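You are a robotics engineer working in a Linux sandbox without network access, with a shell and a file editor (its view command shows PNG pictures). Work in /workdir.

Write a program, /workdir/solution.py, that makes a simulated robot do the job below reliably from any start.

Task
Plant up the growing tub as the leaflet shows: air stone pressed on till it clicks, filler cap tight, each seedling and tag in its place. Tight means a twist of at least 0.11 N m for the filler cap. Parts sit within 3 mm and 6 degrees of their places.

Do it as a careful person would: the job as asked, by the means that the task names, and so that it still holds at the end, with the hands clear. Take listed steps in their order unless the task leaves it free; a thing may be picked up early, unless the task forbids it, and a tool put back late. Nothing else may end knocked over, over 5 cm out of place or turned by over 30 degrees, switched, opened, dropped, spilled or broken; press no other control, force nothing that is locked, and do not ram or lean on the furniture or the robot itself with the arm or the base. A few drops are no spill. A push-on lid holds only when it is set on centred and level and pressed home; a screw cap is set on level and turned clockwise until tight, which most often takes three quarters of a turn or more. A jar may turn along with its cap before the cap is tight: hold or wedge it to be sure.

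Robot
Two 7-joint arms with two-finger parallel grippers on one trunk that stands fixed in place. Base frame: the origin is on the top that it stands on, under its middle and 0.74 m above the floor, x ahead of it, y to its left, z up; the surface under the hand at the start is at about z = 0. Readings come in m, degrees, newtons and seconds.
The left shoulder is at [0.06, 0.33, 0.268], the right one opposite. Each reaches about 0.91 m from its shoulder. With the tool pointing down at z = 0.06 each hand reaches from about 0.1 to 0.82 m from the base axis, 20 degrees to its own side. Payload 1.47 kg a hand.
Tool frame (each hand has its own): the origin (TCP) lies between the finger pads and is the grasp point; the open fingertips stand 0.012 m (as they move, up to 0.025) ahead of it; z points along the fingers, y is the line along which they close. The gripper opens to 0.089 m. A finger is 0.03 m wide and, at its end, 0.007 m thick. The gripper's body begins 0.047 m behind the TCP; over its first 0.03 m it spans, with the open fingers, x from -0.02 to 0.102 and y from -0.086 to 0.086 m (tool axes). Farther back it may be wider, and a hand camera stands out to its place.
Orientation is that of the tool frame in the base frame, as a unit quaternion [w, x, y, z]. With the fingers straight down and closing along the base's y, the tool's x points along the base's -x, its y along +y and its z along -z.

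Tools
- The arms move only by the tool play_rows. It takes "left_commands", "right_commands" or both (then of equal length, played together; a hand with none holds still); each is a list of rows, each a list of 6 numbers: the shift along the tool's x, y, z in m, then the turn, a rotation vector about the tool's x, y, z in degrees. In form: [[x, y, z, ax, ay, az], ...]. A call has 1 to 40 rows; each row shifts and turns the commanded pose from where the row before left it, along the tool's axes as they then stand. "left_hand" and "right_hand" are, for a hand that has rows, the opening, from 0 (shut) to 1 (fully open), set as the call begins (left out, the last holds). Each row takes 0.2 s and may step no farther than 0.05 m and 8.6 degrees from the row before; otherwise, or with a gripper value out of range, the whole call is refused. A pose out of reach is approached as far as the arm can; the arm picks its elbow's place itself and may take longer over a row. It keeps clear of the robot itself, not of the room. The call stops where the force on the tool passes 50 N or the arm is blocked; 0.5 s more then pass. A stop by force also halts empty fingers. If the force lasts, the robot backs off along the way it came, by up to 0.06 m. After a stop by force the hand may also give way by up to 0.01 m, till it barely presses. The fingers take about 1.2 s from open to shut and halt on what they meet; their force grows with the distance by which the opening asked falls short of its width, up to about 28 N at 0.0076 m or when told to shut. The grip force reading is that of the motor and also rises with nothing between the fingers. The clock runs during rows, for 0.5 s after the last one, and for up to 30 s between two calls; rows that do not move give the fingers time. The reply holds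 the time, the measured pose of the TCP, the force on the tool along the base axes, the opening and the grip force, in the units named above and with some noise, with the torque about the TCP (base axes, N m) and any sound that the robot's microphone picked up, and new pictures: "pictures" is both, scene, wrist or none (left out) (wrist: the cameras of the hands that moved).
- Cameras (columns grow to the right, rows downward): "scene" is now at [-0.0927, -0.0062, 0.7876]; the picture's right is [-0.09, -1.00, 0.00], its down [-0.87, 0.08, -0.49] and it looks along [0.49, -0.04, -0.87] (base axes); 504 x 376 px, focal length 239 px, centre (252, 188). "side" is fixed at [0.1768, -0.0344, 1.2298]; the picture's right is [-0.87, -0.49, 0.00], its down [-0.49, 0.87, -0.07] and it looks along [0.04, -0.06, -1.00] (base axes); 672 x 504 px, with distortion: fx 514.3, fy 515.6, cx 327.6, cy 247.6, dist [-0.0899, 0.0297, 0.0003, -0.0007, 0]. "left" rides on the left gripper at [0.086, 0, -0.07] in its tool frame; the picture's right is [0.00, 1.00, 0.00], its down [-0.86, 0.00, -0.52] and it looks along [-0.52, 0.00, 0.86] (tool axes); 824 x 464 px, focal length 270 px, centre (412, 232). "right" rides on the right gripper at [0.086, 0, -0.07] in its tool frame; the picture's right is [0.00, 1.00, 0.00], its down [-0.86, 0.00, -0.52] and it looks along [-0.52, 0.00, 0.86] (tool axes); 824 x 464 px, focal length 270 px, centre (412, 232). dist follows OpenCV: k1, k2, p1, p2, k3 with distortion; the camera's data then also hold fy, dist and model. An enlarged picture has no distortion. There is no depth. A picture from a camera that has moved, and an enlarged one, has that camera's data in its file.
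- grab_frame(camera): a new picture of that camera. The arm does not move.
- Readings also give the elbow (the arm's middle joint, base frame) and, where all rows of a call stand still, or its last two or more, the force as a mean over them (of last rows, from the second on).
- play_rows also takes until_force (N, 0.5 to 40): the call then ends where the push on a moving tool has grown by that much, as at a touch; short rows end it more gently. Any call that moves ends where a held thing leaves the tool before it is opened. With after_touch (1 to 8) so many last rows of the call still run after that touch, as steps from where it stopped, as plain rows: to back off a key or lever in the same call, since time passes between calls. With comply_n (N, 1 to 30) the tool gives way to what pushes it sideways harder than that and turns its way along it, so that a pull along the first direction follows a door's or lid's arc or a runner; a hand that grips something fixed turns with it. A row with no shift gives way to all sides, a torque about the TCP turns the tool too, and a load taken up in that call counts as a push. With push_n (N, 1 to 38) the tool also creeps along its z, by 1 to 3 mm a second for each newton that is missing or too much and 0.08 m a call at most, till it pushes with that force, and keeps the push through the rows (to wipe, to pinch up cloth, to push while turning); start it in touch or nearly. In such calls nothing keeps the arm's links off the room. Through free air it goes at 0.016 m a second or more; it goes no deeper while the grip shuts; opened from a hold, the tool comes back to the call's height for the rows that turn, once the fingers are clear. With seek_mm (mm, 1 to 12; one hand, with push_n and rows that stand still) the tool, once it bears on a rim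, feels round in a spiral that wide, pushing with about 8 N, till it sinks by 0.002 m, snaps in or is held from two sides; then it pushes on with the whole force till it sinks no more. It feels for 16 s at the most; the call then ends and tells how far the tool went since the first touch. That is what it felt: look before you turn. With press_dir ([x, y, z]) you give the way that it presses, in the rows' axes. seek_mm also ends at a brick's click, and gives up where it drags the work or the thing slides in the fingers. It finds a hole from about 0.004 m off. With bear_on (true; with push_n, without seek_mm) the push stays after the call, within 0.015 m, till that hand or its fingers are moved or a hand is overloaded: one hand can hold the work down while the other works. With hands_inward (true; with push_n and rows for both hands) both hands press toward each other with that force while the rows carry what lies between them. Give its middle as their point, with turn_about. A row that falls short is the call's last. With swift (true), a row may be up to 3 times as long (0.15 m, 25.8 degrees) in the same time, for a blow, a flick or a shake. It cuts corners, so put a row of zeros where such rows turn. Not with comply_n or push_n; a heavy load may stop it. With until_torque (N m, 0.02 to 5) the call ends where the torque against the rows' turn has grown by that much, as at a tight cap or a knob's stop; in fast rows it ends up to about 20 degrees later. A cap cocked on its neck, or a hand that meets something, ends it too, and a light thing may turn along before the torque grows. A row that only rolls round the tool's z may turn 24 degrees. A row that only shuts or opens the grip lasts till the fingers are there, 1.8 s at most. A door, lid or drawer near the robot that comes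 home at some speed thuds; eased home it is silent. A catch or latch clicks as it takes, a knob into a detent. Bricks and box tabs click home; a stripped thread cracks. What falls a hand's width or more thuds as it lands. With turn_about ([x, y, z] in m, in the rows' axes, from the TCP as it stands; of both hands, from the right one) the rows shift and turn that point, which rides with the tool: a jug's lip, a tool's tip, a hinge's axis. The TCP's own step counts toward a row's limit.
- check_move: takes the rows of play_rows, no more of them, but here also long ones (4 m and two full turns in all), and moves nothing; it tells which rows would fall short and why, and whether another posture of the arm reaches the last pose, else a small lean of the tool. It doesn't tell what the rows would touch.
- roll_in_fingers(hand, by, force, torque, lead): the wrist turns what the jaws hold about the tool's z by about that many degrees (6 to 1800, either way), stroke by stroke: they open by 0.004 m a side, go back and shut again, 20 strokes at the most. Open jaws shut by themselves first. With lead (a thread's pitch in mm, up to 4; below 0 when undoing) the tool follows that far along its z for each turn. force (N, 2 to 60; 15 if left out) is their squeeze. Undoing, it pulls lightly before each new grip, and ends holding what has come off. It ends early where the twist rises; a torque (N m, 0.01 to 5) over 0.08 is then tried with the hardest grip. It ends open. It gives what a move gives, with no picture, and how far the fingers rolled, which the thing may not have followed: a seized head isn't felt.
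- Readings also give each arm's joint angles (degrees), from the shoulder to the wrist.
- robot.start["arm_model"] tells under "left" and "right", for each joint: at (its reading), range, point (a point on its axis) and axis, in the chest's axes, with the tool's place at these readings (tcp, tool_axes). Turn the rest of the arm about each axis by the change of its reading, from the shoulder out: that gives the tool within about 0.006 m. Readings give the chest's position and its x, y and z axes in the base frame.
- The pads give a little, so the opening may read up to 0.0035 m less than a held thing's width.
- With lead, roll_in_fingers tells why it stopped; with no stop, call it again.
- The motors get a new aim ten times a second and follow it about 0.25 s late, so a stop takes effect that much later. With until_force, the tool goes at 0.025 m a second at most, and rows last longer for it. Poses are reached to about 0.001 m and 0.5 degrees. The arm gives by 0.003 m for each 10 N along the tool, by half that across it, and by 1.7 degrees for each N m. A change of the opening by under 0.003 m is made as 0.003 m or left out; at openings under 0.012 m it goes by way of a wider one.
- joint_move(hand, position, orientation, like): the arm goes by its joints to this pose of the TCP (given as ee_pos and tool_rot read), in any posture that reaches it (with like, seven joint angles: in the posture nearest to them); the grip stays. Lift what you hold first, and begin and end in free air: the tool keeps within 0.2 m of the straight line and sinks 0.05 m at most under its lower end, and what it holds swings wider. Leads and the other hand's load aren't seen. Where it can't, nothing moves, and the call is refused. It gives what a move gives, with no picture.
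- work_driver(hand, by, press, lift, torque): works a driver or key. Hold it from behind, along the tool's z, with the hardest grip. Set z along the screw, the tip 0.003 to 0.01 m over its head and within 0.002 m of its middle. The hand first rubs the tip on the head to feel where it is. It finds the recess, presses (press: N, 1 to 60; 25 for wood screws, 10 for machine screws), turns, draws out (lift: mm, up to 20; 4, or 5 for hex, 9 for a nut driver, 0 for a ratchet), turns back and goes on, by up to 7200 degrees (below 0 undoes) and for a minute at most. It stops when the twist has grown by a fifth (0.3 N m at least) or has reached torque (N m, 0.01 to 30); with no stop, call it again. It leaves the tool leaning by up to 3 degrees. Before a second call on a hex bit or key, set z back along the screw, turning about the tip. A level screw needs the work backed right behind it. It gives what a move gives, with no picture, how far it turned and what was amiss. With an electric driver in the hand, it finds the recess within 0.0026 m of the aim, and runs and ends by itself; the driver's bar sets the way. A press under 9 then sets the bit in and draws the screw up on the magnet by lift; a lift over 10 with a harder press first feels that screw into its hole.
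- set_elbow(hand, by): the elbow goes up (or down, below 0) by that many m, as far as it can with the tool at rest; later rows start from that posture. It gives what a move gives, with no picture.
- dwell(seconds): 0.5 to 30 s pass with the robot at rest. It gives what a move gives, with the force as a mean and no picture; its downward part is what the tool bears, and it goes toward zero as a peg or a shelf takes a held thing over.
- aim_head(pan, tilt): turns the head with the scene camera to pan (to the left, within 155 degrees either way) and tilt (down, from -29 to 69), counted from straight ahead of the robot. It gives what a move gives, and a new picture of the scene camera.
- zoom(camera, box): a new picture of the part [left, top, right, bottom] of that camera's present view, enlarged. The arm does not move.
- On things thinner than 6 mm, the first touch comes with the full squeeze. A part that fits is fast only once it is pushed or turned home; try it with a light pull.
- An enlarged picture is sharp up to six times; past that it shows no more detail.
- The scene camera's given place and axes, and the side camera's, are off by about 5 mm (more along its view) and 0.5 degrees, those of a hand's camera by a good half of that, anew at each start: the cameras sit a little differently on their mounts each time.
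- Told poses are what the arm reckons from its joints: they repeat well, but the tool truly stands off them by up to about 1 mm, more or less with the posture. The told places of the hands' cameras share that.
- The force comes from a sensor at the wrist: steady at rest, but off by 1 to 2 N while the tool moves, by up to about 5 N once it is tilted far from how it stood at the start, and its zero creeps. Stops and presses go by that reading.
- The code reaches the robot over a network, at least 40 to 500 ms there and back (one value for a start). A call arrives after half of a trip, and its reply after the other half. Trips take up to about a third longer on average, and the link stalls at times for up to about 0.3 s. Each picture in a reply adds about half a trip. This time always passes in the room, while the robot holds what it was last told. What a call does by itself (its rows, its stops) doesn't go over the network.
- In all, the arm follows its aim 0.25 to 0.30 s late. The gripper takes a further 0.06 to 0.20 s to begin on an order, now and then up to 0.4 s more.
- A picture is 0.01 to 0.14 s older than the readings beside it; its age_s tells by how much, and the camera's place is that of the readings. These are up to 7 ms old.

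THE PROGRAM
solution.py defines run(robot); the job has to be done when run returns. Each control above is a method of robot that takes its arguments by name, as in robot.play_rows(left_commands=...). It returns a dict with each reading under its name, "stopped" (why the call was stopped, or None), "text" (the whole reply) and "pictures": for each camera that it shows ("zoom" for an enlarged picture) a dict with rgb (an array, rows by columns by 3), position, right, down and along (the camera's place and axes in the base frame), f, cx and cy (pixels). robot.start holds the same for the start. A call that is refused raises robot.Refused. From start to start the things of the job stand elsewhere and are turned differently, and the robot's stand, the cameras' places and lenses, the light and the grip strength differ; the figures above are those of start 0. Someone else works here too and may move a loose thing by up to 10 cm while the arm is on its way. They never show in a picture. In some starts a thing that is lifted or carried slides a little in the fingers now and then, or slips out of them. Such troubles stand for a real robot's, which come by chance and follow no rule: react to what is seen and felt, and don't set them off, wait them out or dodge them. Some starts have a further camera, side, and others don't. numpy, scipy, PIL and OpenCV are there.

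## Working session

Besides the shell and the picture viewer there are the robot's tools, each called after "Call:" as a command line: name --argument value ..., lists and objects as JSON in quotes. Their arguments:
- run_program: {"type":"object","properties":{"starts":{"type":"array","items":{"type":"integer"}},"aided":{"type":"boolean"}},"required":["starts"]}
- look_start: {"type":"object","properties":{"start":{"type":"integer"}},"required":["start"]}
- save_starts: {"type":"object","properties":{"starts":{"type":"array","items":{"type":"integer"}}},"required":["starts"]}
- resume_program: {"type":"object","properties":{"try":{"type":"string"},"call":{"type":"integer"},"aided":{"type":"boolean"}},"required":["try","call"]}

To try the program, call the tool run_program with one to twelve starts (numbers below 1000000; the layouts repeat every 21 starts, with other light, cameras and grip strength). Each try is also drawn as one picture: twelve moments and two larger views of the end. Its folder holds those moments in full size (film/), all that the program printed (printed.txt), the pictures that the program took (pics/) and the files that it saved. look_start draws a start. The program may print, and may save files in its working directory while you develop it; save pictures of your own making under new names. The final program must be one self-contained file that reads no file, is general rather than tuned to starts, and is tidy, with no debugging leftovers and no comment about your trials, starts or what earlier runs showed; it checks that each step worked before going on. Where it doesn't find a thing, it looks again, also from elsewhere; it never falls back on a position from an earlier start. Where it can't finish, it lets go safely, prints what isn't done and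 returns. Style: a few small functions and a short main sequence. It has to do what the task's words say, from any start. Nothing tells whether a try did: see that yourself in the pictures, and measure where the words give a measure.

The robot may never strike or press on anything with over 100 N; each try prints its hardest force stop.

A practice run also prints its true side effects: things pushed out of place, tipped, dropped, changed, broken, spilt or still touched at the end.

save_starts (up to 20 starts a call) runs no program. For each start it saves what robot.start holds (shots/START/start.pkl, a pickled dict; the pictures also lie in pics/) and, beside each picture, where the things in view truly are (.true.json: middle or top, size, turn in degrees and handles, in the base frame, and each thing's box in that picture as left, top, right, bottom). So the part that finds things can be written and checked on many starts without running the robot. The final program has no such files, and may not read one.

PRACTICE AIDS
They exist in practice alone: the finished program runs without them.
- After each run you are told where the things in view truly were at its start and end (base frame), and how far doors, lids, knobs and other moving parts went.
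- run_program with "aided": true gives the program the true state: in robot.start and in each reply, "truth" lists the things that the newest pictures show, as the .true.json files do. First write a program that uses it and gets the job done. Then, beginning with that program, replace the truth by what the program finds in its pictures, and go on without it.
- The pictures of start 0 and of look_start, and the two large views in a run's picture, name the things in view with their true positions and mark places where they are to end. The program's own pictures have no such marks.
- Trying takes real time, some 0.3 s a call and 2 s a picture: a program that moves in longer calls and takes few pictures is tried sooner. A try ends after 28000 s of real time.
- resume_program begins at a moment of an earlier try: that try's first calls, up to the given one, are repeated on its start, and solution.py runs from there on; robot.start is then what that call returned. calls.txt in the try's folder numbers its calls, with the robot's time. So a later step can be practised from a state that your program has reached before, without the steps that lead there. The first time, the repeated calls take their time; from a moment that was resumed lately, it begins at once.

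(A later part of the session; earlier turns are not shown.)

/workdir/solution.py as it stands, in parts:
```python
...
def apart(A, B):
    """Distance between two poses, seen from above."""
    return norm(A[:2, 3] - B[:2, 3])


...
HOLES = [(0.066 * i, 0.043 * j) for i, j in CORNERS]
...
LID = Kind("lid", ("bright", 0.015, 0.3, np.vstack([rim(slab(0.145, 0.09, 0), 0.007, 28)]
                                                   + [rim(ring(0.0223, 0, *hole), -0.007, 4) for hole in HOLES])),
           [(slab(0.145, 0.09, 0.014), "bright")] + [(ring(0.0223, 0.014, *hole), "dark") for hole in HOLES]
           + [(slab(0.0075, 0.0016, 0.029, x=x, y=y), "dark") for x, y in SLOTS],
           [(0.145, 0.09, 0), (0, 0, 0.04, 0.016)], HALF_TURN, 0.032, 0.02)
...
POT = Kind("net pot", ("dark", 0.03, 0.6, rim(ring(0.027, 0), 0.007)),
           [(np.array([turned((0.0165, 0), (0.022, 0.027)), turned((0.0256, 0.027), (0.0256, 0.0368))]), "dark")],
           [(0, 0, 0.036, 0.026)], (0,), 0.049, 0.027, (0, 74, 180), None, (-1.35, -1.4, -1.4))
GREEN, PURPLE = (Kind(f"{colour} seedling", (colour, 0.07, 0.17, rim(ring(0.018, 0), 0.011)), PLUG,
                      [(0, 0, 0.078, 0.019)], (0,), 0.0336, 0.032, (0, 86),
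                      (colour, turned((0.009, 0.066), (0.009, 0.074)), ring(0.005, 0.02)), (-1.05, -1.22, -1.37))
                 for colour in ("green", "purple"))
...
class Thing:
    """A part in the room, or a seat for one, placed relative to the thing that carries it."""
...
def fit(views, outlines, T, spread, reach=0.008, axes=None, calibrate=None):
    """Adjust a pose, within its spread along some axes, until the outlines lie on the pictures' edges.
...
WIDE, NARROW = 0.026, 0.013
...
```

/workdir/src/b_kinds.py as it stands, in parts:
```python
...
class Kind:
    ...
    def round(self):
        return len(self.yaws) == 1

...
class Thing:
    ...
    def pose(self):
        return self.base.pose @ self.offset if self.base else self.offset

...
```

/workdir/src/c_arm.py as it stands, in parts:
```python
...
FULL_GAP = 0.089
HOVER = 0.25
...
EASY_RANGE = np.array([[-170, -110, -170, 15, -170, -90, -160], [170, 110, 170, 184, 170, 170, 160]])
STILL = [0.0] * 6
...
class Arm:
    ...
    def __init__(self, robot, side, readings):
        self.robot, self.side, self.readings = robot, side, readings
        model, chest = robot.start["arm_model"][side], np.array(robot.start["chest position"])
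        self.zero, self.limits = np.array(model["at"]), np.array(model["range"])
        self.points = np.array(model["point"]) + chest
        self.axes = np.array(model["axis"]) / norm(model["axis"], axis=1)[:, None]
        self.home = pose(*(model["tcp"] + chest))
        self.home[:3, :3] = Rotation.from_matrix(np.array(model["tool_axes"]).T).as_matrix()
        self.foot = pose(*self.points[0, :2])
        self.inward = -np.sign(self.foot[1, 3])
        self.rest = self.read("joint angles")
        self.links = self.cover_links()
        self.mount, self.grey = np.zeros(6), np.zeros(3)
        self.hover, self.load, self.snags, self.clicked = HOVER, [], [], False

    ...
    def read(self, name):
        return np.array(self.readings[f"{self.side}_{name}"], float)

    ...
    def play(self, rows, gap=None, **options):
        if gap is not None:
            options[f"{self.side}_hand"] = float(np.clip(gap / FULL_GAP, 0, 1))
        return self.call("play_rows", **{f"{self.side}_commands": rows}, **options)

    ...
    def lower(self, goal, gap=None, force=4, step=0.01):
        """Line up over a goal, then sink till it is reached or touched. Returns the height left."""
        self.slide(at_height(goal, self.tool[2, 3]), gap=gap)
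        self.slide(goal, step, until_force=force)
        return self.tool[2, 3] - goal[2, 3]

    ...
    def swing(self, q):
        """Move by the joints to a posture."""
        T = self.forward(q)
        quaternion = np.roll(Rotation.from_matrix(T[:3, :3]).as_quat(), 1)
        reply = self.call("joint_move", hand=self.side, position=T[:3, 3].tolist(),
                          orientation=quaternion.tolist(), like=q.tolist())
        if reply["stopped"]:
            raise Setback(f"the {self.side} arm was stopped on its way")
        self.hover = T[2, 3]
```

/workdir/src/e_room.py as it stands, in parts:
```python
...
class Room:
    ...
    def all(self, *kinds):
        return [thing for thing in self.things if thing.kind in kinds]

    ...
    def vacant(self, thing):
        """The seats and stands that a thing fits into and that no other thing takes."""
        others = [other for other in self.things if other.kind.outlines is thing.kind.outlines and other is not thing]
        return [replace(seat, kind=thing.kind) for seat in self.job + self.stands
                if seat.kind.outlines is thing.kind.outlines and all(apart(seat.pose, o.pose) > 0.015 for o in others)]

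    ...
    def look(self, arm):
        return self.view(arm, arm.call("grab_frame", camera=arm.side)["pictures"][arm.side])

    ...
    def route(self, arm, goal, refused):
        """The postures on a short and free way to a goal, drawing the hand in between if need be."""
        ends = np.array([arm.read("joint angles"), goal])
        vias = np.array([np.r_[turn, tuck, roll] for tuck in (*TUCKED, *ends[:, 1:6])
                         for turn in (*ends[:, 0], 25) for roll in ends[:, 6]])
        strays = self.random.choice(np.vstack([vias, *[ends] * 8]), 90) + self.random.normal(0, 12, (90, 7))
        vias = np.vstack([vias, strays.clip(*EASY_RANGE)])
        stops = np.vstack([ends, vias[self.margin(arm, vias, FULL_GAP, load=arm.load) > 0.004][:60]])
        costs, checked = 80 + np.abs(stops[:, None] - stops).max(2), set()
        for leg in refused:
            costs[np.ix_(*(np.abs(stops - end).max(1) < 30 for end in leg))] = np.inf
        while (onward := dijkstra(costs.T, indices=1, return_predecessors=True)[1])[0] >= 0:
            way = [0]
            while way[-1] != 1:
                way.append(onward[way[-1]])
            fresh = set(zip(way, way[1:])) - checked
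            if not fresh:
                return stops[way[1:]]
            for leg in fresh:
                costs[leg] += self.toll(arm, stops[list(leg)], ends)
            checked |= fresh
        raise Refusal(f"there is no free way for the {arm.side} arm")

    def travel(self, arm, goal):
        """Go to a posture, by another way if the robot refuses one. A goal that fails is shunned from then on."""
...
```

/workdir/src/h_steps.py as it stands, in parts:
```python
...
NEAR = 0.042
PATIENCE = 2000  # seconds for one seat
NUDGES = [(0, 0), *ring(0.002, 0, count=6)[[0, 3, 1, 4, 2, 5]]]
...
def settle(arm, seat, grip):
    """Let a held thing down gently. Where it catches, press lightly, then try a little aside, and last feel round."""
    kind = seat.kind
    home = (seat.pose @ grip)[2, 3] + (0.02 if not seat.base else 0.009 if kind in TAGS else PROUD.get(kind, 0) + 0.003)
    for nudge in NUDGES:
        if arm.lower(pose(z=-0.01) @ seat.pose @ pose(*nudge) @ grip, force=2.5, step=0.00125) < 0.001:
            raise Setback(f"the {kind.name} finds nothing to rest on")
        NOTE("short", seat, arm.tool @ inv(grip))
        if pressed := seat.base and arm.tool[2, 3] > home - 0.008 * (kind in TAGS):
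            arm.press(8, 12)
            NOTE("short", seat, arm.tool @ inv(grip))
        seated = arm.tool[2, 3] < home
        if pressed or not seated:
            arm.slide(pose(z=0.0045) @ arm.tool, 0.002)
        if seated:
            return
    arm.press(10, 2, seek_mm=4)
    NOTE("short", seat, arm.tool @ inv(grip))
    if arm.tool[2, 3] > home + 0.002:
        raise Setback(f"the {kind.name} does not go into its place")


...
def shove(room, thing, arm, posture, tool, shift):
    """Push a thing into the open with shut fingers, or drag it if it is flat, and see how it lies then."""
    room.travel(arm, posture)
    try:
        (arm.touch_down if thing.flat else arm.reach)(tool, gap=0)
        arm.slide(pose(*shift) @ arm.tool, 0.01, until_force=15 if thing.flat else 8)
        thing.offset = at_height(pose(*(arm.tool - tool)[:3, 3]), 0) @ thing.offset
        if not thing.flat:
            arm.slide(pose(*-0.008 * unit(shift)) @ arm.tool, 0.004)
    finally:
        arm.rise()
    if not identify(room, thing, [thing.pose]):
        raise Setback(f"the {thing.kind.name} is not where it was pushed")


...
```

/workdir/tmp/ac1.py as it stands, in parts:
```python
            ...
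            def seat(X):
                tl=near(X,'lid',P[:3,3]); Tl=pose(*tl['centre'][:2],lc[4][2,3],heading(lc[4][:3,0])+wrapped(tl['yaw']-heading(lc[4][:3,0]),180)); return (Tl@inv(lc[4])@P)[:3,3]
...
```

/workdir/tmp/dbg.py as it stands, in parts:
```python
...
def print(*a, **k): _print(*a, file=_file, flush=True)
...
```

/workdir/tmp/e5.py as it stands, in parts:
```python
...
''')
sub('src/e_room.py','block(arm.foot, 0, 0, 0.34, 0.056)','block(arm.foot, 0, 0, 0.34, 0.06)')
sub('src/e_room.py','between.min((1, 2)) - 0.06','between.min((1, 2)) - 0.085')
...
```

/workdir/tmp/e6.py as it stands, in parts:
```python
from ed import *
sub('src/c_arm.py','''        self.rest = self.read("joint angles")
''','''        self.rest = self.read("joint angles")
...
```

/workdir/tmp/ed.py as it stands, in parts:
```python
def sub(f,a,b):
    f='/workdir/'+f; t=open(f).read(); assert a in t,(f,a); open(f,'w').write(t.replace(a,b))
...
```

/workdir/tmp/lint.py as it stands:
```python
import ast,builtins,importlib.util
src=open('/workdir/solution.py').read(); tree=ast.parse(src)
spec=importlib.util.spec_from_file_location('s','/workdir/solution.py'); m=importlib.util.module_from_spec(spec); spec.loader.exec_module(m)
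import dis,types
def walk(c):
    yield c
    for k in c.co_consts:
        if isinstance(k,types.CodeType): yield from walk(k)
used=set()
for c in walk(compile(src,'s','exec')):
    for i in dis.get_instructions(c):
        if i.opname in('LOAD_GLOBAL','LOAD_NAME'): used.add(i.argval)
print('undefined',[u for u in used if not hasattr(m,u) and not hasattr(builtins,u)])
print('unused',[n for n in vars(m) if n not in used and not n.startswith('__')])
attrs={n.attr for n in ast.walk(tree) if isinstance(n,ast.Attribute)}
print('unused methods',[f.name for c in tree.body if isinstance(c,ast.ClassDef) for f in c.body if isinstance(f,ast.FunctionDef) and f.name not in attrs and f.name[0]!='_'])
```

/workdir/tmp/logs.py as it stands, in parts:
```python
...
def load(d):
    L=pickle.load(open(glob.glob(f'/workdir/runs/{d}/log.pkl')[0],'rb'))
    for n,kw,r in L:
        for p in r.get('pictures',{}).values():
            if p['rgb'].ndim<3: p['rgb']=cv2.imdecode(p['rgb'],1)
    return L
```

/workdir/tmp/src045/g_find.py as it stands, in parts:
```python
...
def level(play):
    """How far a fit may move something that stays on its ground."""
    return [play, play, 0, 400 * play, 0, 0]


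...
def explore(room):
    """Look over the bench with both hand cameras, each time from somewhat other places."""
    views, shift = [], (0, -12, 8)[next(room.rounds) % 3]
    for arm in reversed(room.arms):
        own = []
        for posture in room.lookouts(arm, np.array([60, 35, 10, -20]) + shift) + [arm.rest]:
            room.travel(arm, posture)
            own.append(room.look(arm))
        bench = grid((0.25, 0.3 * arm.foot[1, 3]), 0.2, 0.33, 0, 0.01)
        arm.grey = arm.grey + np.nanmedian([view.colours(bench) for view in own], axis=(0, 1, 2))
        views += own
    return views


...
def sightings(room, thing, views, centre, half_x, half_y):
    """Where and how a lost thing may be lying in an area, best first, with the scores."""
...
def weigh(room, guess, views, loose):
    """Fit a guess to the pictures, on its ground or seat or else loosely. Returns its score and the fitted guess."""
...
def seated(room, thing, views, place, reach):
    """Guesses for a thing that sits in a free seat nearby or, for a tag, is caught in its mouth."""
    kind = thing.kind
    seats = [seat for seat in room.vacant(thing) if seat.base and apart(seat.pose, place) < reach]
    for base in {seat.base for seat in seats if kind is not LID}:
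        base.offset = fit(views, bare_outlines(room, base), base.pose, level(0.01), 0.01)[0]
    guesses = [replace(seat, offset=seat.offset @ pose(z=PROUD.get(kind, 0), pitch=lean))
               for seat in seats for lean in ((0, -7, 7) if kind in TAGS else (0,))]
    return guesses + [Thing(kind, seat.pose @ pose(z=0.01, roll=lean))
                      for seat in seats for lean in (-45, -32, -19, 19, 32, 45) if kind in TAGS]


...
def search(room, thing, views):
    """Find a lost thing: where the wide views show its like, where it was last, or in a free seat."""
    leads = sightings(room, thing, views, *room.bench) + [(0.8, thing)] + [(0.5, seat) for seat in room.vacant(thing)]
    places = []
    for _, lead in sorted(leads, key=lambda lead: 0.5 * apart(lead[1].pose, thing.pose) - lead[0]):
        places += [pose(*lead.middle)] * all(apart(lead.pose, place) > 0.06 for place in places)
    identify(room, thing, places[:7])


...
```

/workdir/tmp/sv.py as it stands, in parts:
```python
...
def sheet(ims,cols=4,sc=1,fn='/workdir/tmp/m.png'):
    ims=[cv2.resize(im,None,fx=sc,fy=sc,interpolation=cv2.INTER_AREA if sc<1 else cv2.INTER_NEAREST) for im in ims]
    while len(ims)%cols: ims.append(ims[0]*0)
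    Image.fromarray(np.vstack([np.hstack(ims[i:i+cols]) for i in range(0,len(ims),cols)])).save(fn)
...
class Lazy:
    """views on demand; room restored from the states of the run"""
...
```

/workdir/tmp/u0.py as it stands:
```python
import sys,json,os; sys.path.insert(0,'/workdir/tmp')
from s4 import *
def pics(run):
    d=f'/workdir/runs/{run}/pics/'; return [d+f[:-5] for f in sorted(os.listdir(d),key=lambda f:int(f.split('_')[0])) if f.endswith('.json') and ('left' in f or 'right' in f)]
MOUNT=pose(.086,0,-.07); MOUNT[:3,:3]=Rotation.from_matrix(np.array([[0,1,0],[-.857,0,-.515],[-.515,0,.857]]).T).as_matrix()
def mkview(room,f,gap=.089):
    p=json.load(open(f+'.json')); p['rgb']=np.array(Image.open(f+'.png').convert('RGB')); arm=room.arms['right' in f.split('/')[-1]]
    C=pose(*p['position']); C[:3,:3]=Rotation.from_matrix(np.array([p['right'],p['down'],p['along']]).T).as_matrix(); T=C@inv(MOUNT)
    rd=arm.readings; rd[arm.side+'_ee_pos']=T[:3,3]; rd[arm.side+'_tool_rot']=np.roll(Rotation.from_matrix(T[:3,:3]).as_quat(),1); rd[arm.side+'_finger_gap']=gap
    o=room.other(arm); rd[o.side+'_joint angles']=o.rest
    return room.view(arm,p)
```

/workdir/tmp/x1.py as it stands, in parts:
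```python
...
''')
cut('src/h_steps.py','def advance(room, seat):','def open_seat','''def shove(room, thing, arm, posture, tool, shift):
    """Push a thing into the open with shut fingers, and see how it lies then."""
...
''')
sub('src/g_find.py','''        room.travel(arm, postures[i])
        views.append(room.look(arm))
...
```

View /workdir/tmp/m.png

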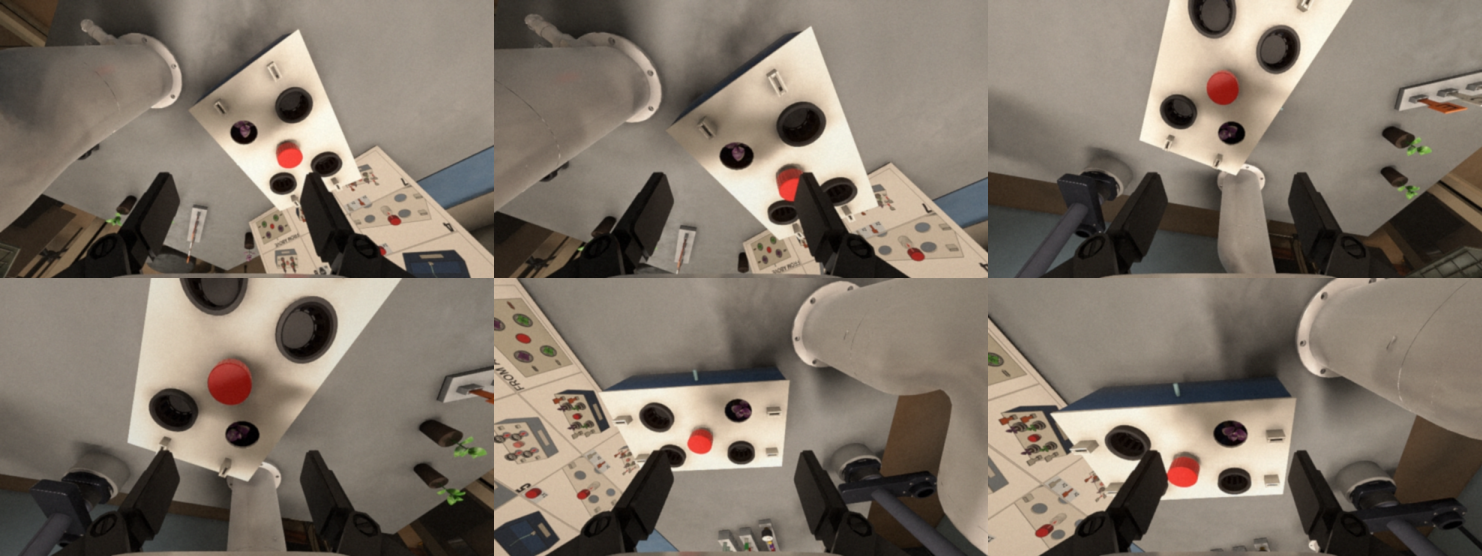

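```bash
cd /workdir/tmp; cat > u5.py <<'E'
from u0 import *
F=pics('046_start129'); calls=[l.split() for l in open('/workdir/runs/046_start129/calls.txt') if 'grab' in l]
for k,f in enumerate(F[:122]):
    if k<2: continue
    p=json.load(open(f+'.json')); C=pose(*p['position']); C[:3,:3]=Rotation.from_matrix(np.array([p['right'],p['down'],p['along']]).T).as_matrix(); T=C@inv(MOUNT)
    print(k,calls[k-2][1],f.split('_')[-1][0],T[:3,3].round(2),end=' | ' if k%3 else '\n')
sheet([np.array(Image.open(F[k]+'.png').convert('RGB')) for k in (102,103,104,107,108,109,110,111,112,113,114,115,116,117,118,119)],4,.5)
E
python3 u5.py
```

```text
2 14.2 r [ 0.25 -0.    0.43] | 3 16.8 r [ 0.37 -0.11  0.43]
4 19.3 r [ 0.43 -0.26  0.43] | 5 21.8 r [ 0.42 -0.46  0.43] | 6 24.5 r [ 0.3  -0.62  0.43]
7 28.8 l [0.25 0.   0.43] | 8 31.3 l [0.37 0.11 0.43] | 9 33.8 l [0.43 0.26 0.43]
10 37.1 l [0.42 0.46 0.43] | 11 39.6 l [0.3  0.62 0.43] | 12 54.6 l [0.35 0.05 0.25]
13 63.5 l [0.35 0.05 0.11] | 14 72.3 l [0.42 0.04 0.25] | 15 81.4 l [0.42 0.04 0.11]
16 90.1 l [0.39 0.11 0.25] | 17 99.0 l [0.39 0.1  0.11] | 18 114.5 r [ 0.28 -0.21  0.25]
19 121.7 r [ 0.28 -0.21  0.16] | 20 129.9 r [ 0.35 -0.22  0.25] | 21 137.0 r [ 0.34 -0.22  0.16]
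22 145.1 r [ 0.31 -0.27  0.25] | 23 152.3 r [ 0.31 -0.27  0.16] | 24 161.0 r [ 0.31 -0.05  0.43]
25 163.5 r [ 0.41 -0.18  0.43] | 26 166.0 r [ 0.44 -0.34  0.43] | 27 168.7 r [ 0.38 -0.53  0.43]
28 171.8 r [ 0.3  -0.62  0.43] | 29 175.8 l [0.31 0.05 0.43] | 30 178.3 l [0.41 0.18 0.43]
31 180.7 l [0.44 0.34 0.43] | 32 183.4 l [0.38 0.53 0.43] | 33 185.7 l [0.3  0.62 0.43]
34 199.6 r [0.26 0.   0.25] | 35 209.1 r [0.26 0.   0.12] | 36 217.9 r [0.32 0.03 0.25]
37 226.5 r [0.32 0.04 0.12] | 38 235.2 r [ 0.32 -0.03  0.25] | 39 243.8 r [ 0.32 -0.04  0.12]
40 274.9 l [ 0.09 -0.04  0.25] | 41 279.7 l [ 0.09 -0.04  0.21] | 42 291.3 l [ 0.27 -0.17  0.25]
43 297.2 l [ 0.27 -0.17  0.19] | 44 304.1 l [ 0.22 -0.09  0.25] | 45 310.0 l [ 0.22 -0.09  0.19]
46 338.3 r [ 0.25 -0.28  0.25] | 47 347.3 r [ 0.25 -0.28  0.11] | 48 356.0 r [ 0.31 -0.32  0.25]
49 365.0 r [ 0.31 -0.32  0.11] | 50 373.5 r [ 0.25 -0.35  0.25] | 51 382.5 r [ 0.25 -0.35  0.11]
52 411.0 l [0.32 0.11 0.25] | 53 419.7 l [0.32 0.11 0.12] | 54 428.5 l [0.39 0.11 0.25]
55 437.1 l [0.39 0.11 0.12] | 56 445.7 l [0.35 0.17 0.25] | 57 454.4 l [0.35 0.17 0.12]
58 487.4 l [ 0.23 -0.    0.12] | 59 492.4 l [ 0.23 -0.01  0.08] | 60 514.1 r [0.2  0.02 0.43]
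61 516.8 r [ 0.34 -0.07  0.43] | 62 519.4 r [ 0.42 -0.21  0.43] | 63 522.8 r [ 0.43 -0.41  0.43]
64 525.7 r [ 0.3  -0.62  0.43] | 65 530.1 l [ 0.2  -0.02  0.43] | 66 533.4 l [0.34 0.07 0.43]
67 535.8 l [0.42 0.21 0.43] | 68 539.2 l [0.43 0.41 0.43] | 69 541.9 l [0.3  0.62 0.43]
70 558.1 l [ 0.19 -0.    0.25] | 71 567.5 l [ 0.19 -0.    0.1 ] | 72 576.1 l [ 0.25 -0.04  0.25]
73 585.5 l [ 0.25 -0.04  0.1 ] | 74 594.1 l [0.25 0.03 0.25] | 75 603.5 l [0.25 0.03 0.1 ]
76 625.5 l [ 0.23 -0.    0.12] | 77 630.6 l [ 0.23 -0.    0.08] | 78 645.0 l [ 0.31 -0.23  0.25]
79 654.5 l [ 0.31 -0.23  0.1 ] | 80 682.4 l [ 0.33 -0.27  0.25] | 81 690.5 l [ 0.33 -0.27  0.15]
82 697.6 l [ 0.35 -0.23  0.25] | 83 705.1 l [ 0.35 -0.23  0.14] | 84 712.4 l [ 0.33 -0.2   0.25]
85 720.0 l [ 0.33 -0.2   0.15] | 86 736.0 l [0.39 0.06 0.13] | 87 741.1 l [0.39 0.06 0.09]
88 755.7 l [ 0.31 -0.23  0.25] | 89 762.7 l [ 0.31 -0.23  0.16] | 90 778.8 l [ 0.31 -0.23  0.25]
91 802.4 r [ 0.06 -0.14  0.11] | 92 807.5 r [ 0.05 -0.14  0.07] | 93 821.5 r [ 0.15 -0.05  0.25]
94 831.9 r [ 0.15 -0.05  0.08] | 95 848.7 r [ 0.15 -0.05  0.25] | 96 860.8 r [ 0.15 -0.06  0.1 ]
97 865.8 r [ 0.15 -0.06  0.06] | 98 879.6 r [ 0.31 -0.23  0.25] | 99 886.4 r [ 0.31 -0.23  0.17]
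100 967.7 r [ 0.37 -0.45  0.12] | 101 972.7 r [ 0.37 -0.45  0.08] | 102 986.9 r [ 0.25 -0.18  0.25]
103 994.4 r [ 0.26 -0.17  0.16] | 104 1011.0 r [ 0.26 -0.17  0.25] | 105 1022.9 r [ 0.52 -0.74  0.12]
106 1027.9 r [ 0.52 -0.74  0.08] | 107 1043.0 r [ 0.37 -0.29  0.25] | 108 1050.3 r [ 0.37 -0.28  0.16]
109 1067.1 r [ 0.37 -0.28  0.25] | 110 1082.3 r [ 0.06 -0.78  0.12] | 111 1087.3 r [ 0.06 -0.78  0.08]
112 1104.0 r [ 0.38 -0.2   0.25] | 113 1111.3 r [ 0.39 -0.2   0.16] | 114 1128.0 r [ 0.38 -0.2   0.25]
115 1139.4 r [ 0.26 -0.39  0.17] | 116 1144.4 r [ 0.26 -0.39  0.13] | 117 1159.2 r [ 0.24 -0.26  0.25]
118 1166.0 r [ 0.24 -0.26  0.17] | 119 1183.7 r [ 0.24 -0.26  0.25] | 120 1186.8 r [ 0.21 -0.23  0.25]
121 1193.3 r [ 0.21 -0.23  0.19] | 
```

View /workdir/tmp/m.png

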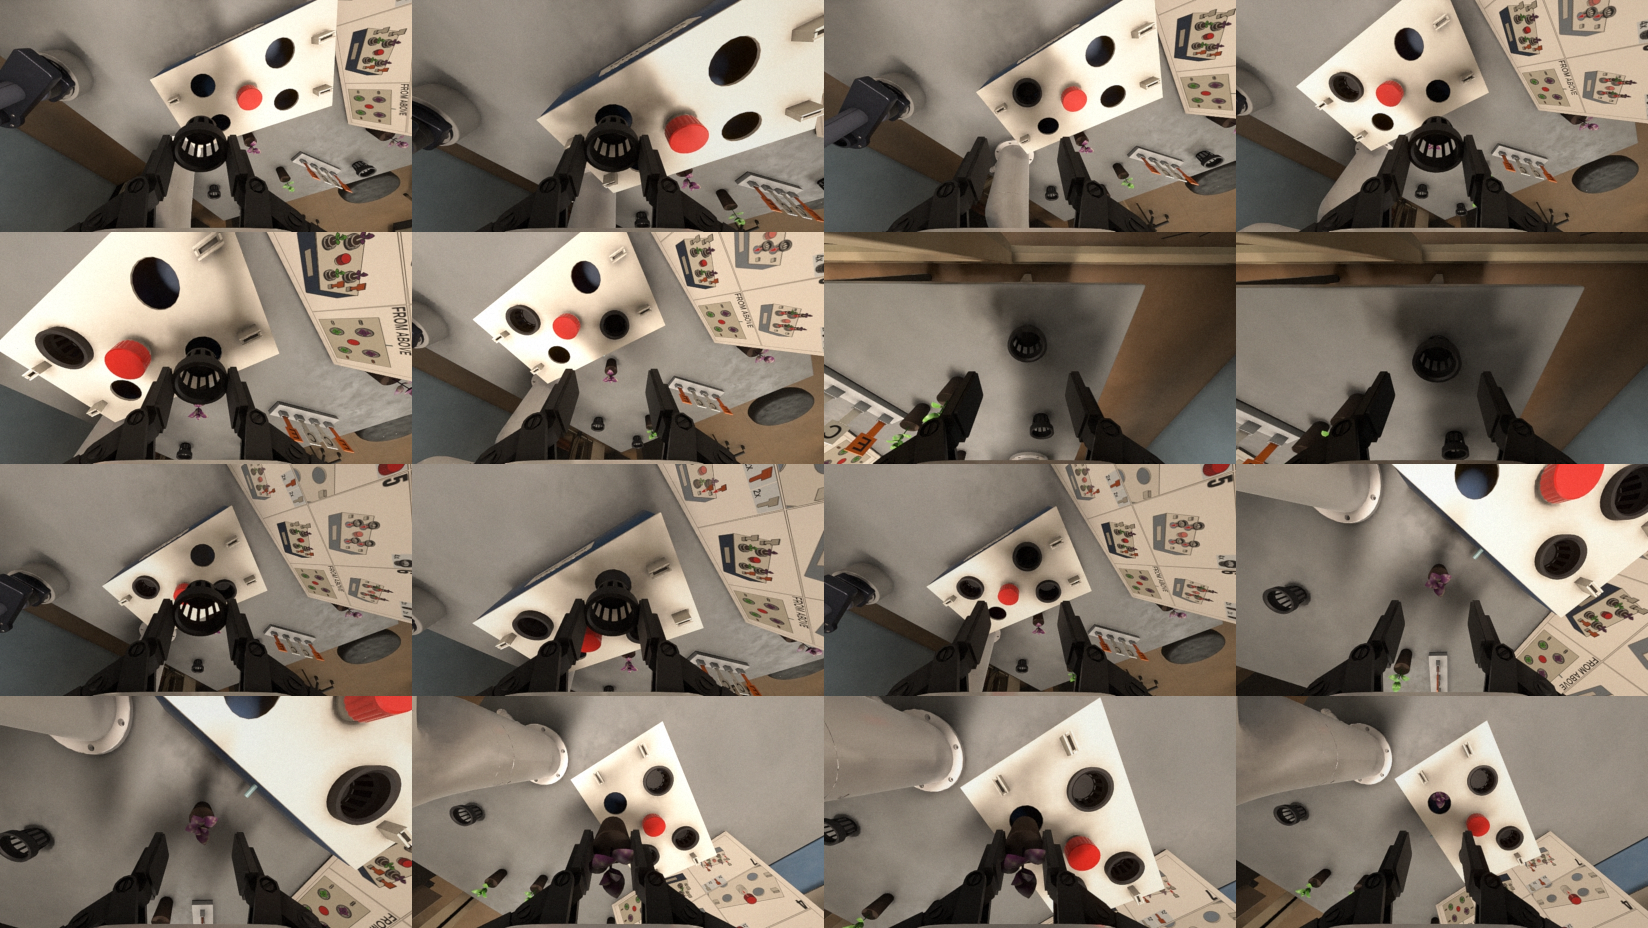

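```bash
cd /workdir; cat > tmp/t2.py <<'E'
import sys; sys.path.insert(0,'/workdir/tmp')
from ed import *
sub('src/g_find.py','''    """Look over the bench with both hand cameras, each time from somewhat other places."""
    views, shift = [], (0, -12, 8)[next(room.rounds) % 3]
''','''    """Look over the bench with both hand cameras, each time from other places and past other finger gaps."""
    views, count = [], next(room.rounds)
    shift, gap = (0, -12, 8)[count % 3], (FULL_GAP, NARROW)[count % 2]
''')
sub('src/g_find.py','''            room.travel(arm, posture)
            own.append(room.look(arm))
''','''            room.travel(arm, posture)
            if abs(arm.read("finger_gap") - gap) > 0.02:
                arm.play([STILL], gap=gap)
            own.append(room.look(arm))
''')
sub('src/g_find.py','''    """Guesses for a thing that sits in a free seat nearby or, for a tag, is caught in its mouth."""
    kind = thing.kind
    seats = [seat for seat in room.vacant(thing) if seat.base and apart(seat.pose, place) < reach]
''','''    """Guesses for a thing that was handled and now sits in a free seat nearby or, for a tag, is caught in its mouth."""
    kind, handled = thing.kind, thing.base or thing.mishaps
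    seats = [seat for seat in room.vacant(thing) if handled and seat.base and apart(seat.pose, place) < reach]
''')
sub('src/g_find.py','''    leads = sightings(room, thing, views, *room.bench) + [(0.8, thing)] + [(0.5, seat) for seat in room.vacant(thing)]
    places = []
''','''    seats = [(0.5, seat) for seat in room.vacant(thing) if thing.base or thing.mishaps]
    leads, places = sightings(room, thing, views, *room.bench) + [(0.8, thing)] + seats, []
''')
sub('src/h_steps.py','''    for nudge in NUDGES:
        if arm.lower(pose(z=-0.01) @ seat.pose @ pose(*nudge) @ grip, force=2.5, step=0.00125) < 0.001:
''','''    deepest = 0.005 if seat.base and kind in (GREEN, PURPLE) else 0.009
    for nudge in NUDGES:
        if arm.lower(pose(z=-0.01) @ seat.pose @ pose(*nudge) @ grip, force=2.5, step=0.00125) < 0.01 - deepest:
''')
sub('src/h_steps.py','PATIENCE = 2000','PATIENCE = 1500')
sub('src/c_arm.py','self.hover, self.load, self.snags, self.clicked = HOVER, [], [], False','self.hover, self.load, self.snags, self.trail, self.clicked = HOVER, [], [], [], False')
sub('src/c_arm.py','''        self.hover = T[2, 3]''','''        self.hover, self.trail = T[2, 3], self.trail[-3:] + [q]''')
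sub('src/e_room.py','vias = np.vstack([vias, strays.clip(*EASY_RANGE)])','vias = np.vstack([*arm.trail, vias, strays.clip(*EASY_RANGE)])')
E
python3 tmp/t2.py; grep -hE "short (green|purple) seedling" runs/04[0235]*/notes.txt | sed -E 's/.* ([-0-9.]+) *\].*/\1/' | sort -g | head -8 | tr '\n' ' '; echo
cat > tmp/u6.py <<'E'
from u0 import *
Z=Lazy('045_start108'); room=Z.at(min(Z.S)); lid=room.all(LID)[0]; F=pics('046_start129')
for a in room.arms: a.mount*=0
lid.offset=pose(.391,.065,0,-93); V=[mkview(room,F[k]) for k in range(52,58)]
lid.offset,sh=fit(V,LID.outlines,lid.pose,level(.01),.01,calibrate=room.arms[0])
print([[round(float(weigh(room,Thing(POT,pose(x,y,-.012),lid),V,l)[0]),2) for l in (False,True)] for x,y in HOLES])
p=Thing(POT,pose(.3),away=True); room.things.append(p); room.things.remove(room.all(POT)[0])
print('seat guesses',len(seated(room,p,V,lid.pose,.2)),end=' '); p.mishaps=1; print(len(seated(room,p,V,lid.pose,.2)))
# dry run of explore and travel with a stub arm
for a in room.arms:
    a.readings[a.side+'_joint angles']=a.rest
    def call(control,a=a,**k):
        if control=='joint_move': a.readings[a.side+'_joint angles']=k['like']
        if control=='play_rows': a.readings[a.side+'_finger_gap']=k[a.side+'_hand']*.089
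        print(control[:4],a.side[0],round(float(a.read('finger_gap')),3),end='; '); return {'stopped':None}
    a.call=call
room.look=lambda arm: V[0]; next(room.rounds); print(len(explore(room)))
E
cd tmp; timeout 60 python3 u6.py; cd ..; python3 tmp/final.py; python3 tmp/lint.py; rm -rf __pycache__; grep -c NOTE solution.py; md5sum solution.py
```

```text
-2.7 -1.6 -1.3 -1. -0.9 -0.7 -0.7 -0.6 
[[0.0, 0.4], [0.0, 0.49], [0.0, 0.47], [0.0, 0.67]]
seat guesses 0 4
join r 0.089; play r 0.013; join r 0.013; join r 0.013; join r 0.013; join r 0.013; join l 0.089; play l 0.013; join l 0.013; join l 0.013; join l 0.013; join l 0.013; 10
1519 lines; longest 133
undefined []
unused ['run']
unused methods []
0
afd7bd9624e81c5a5c219f13674b2881  solution.py
```

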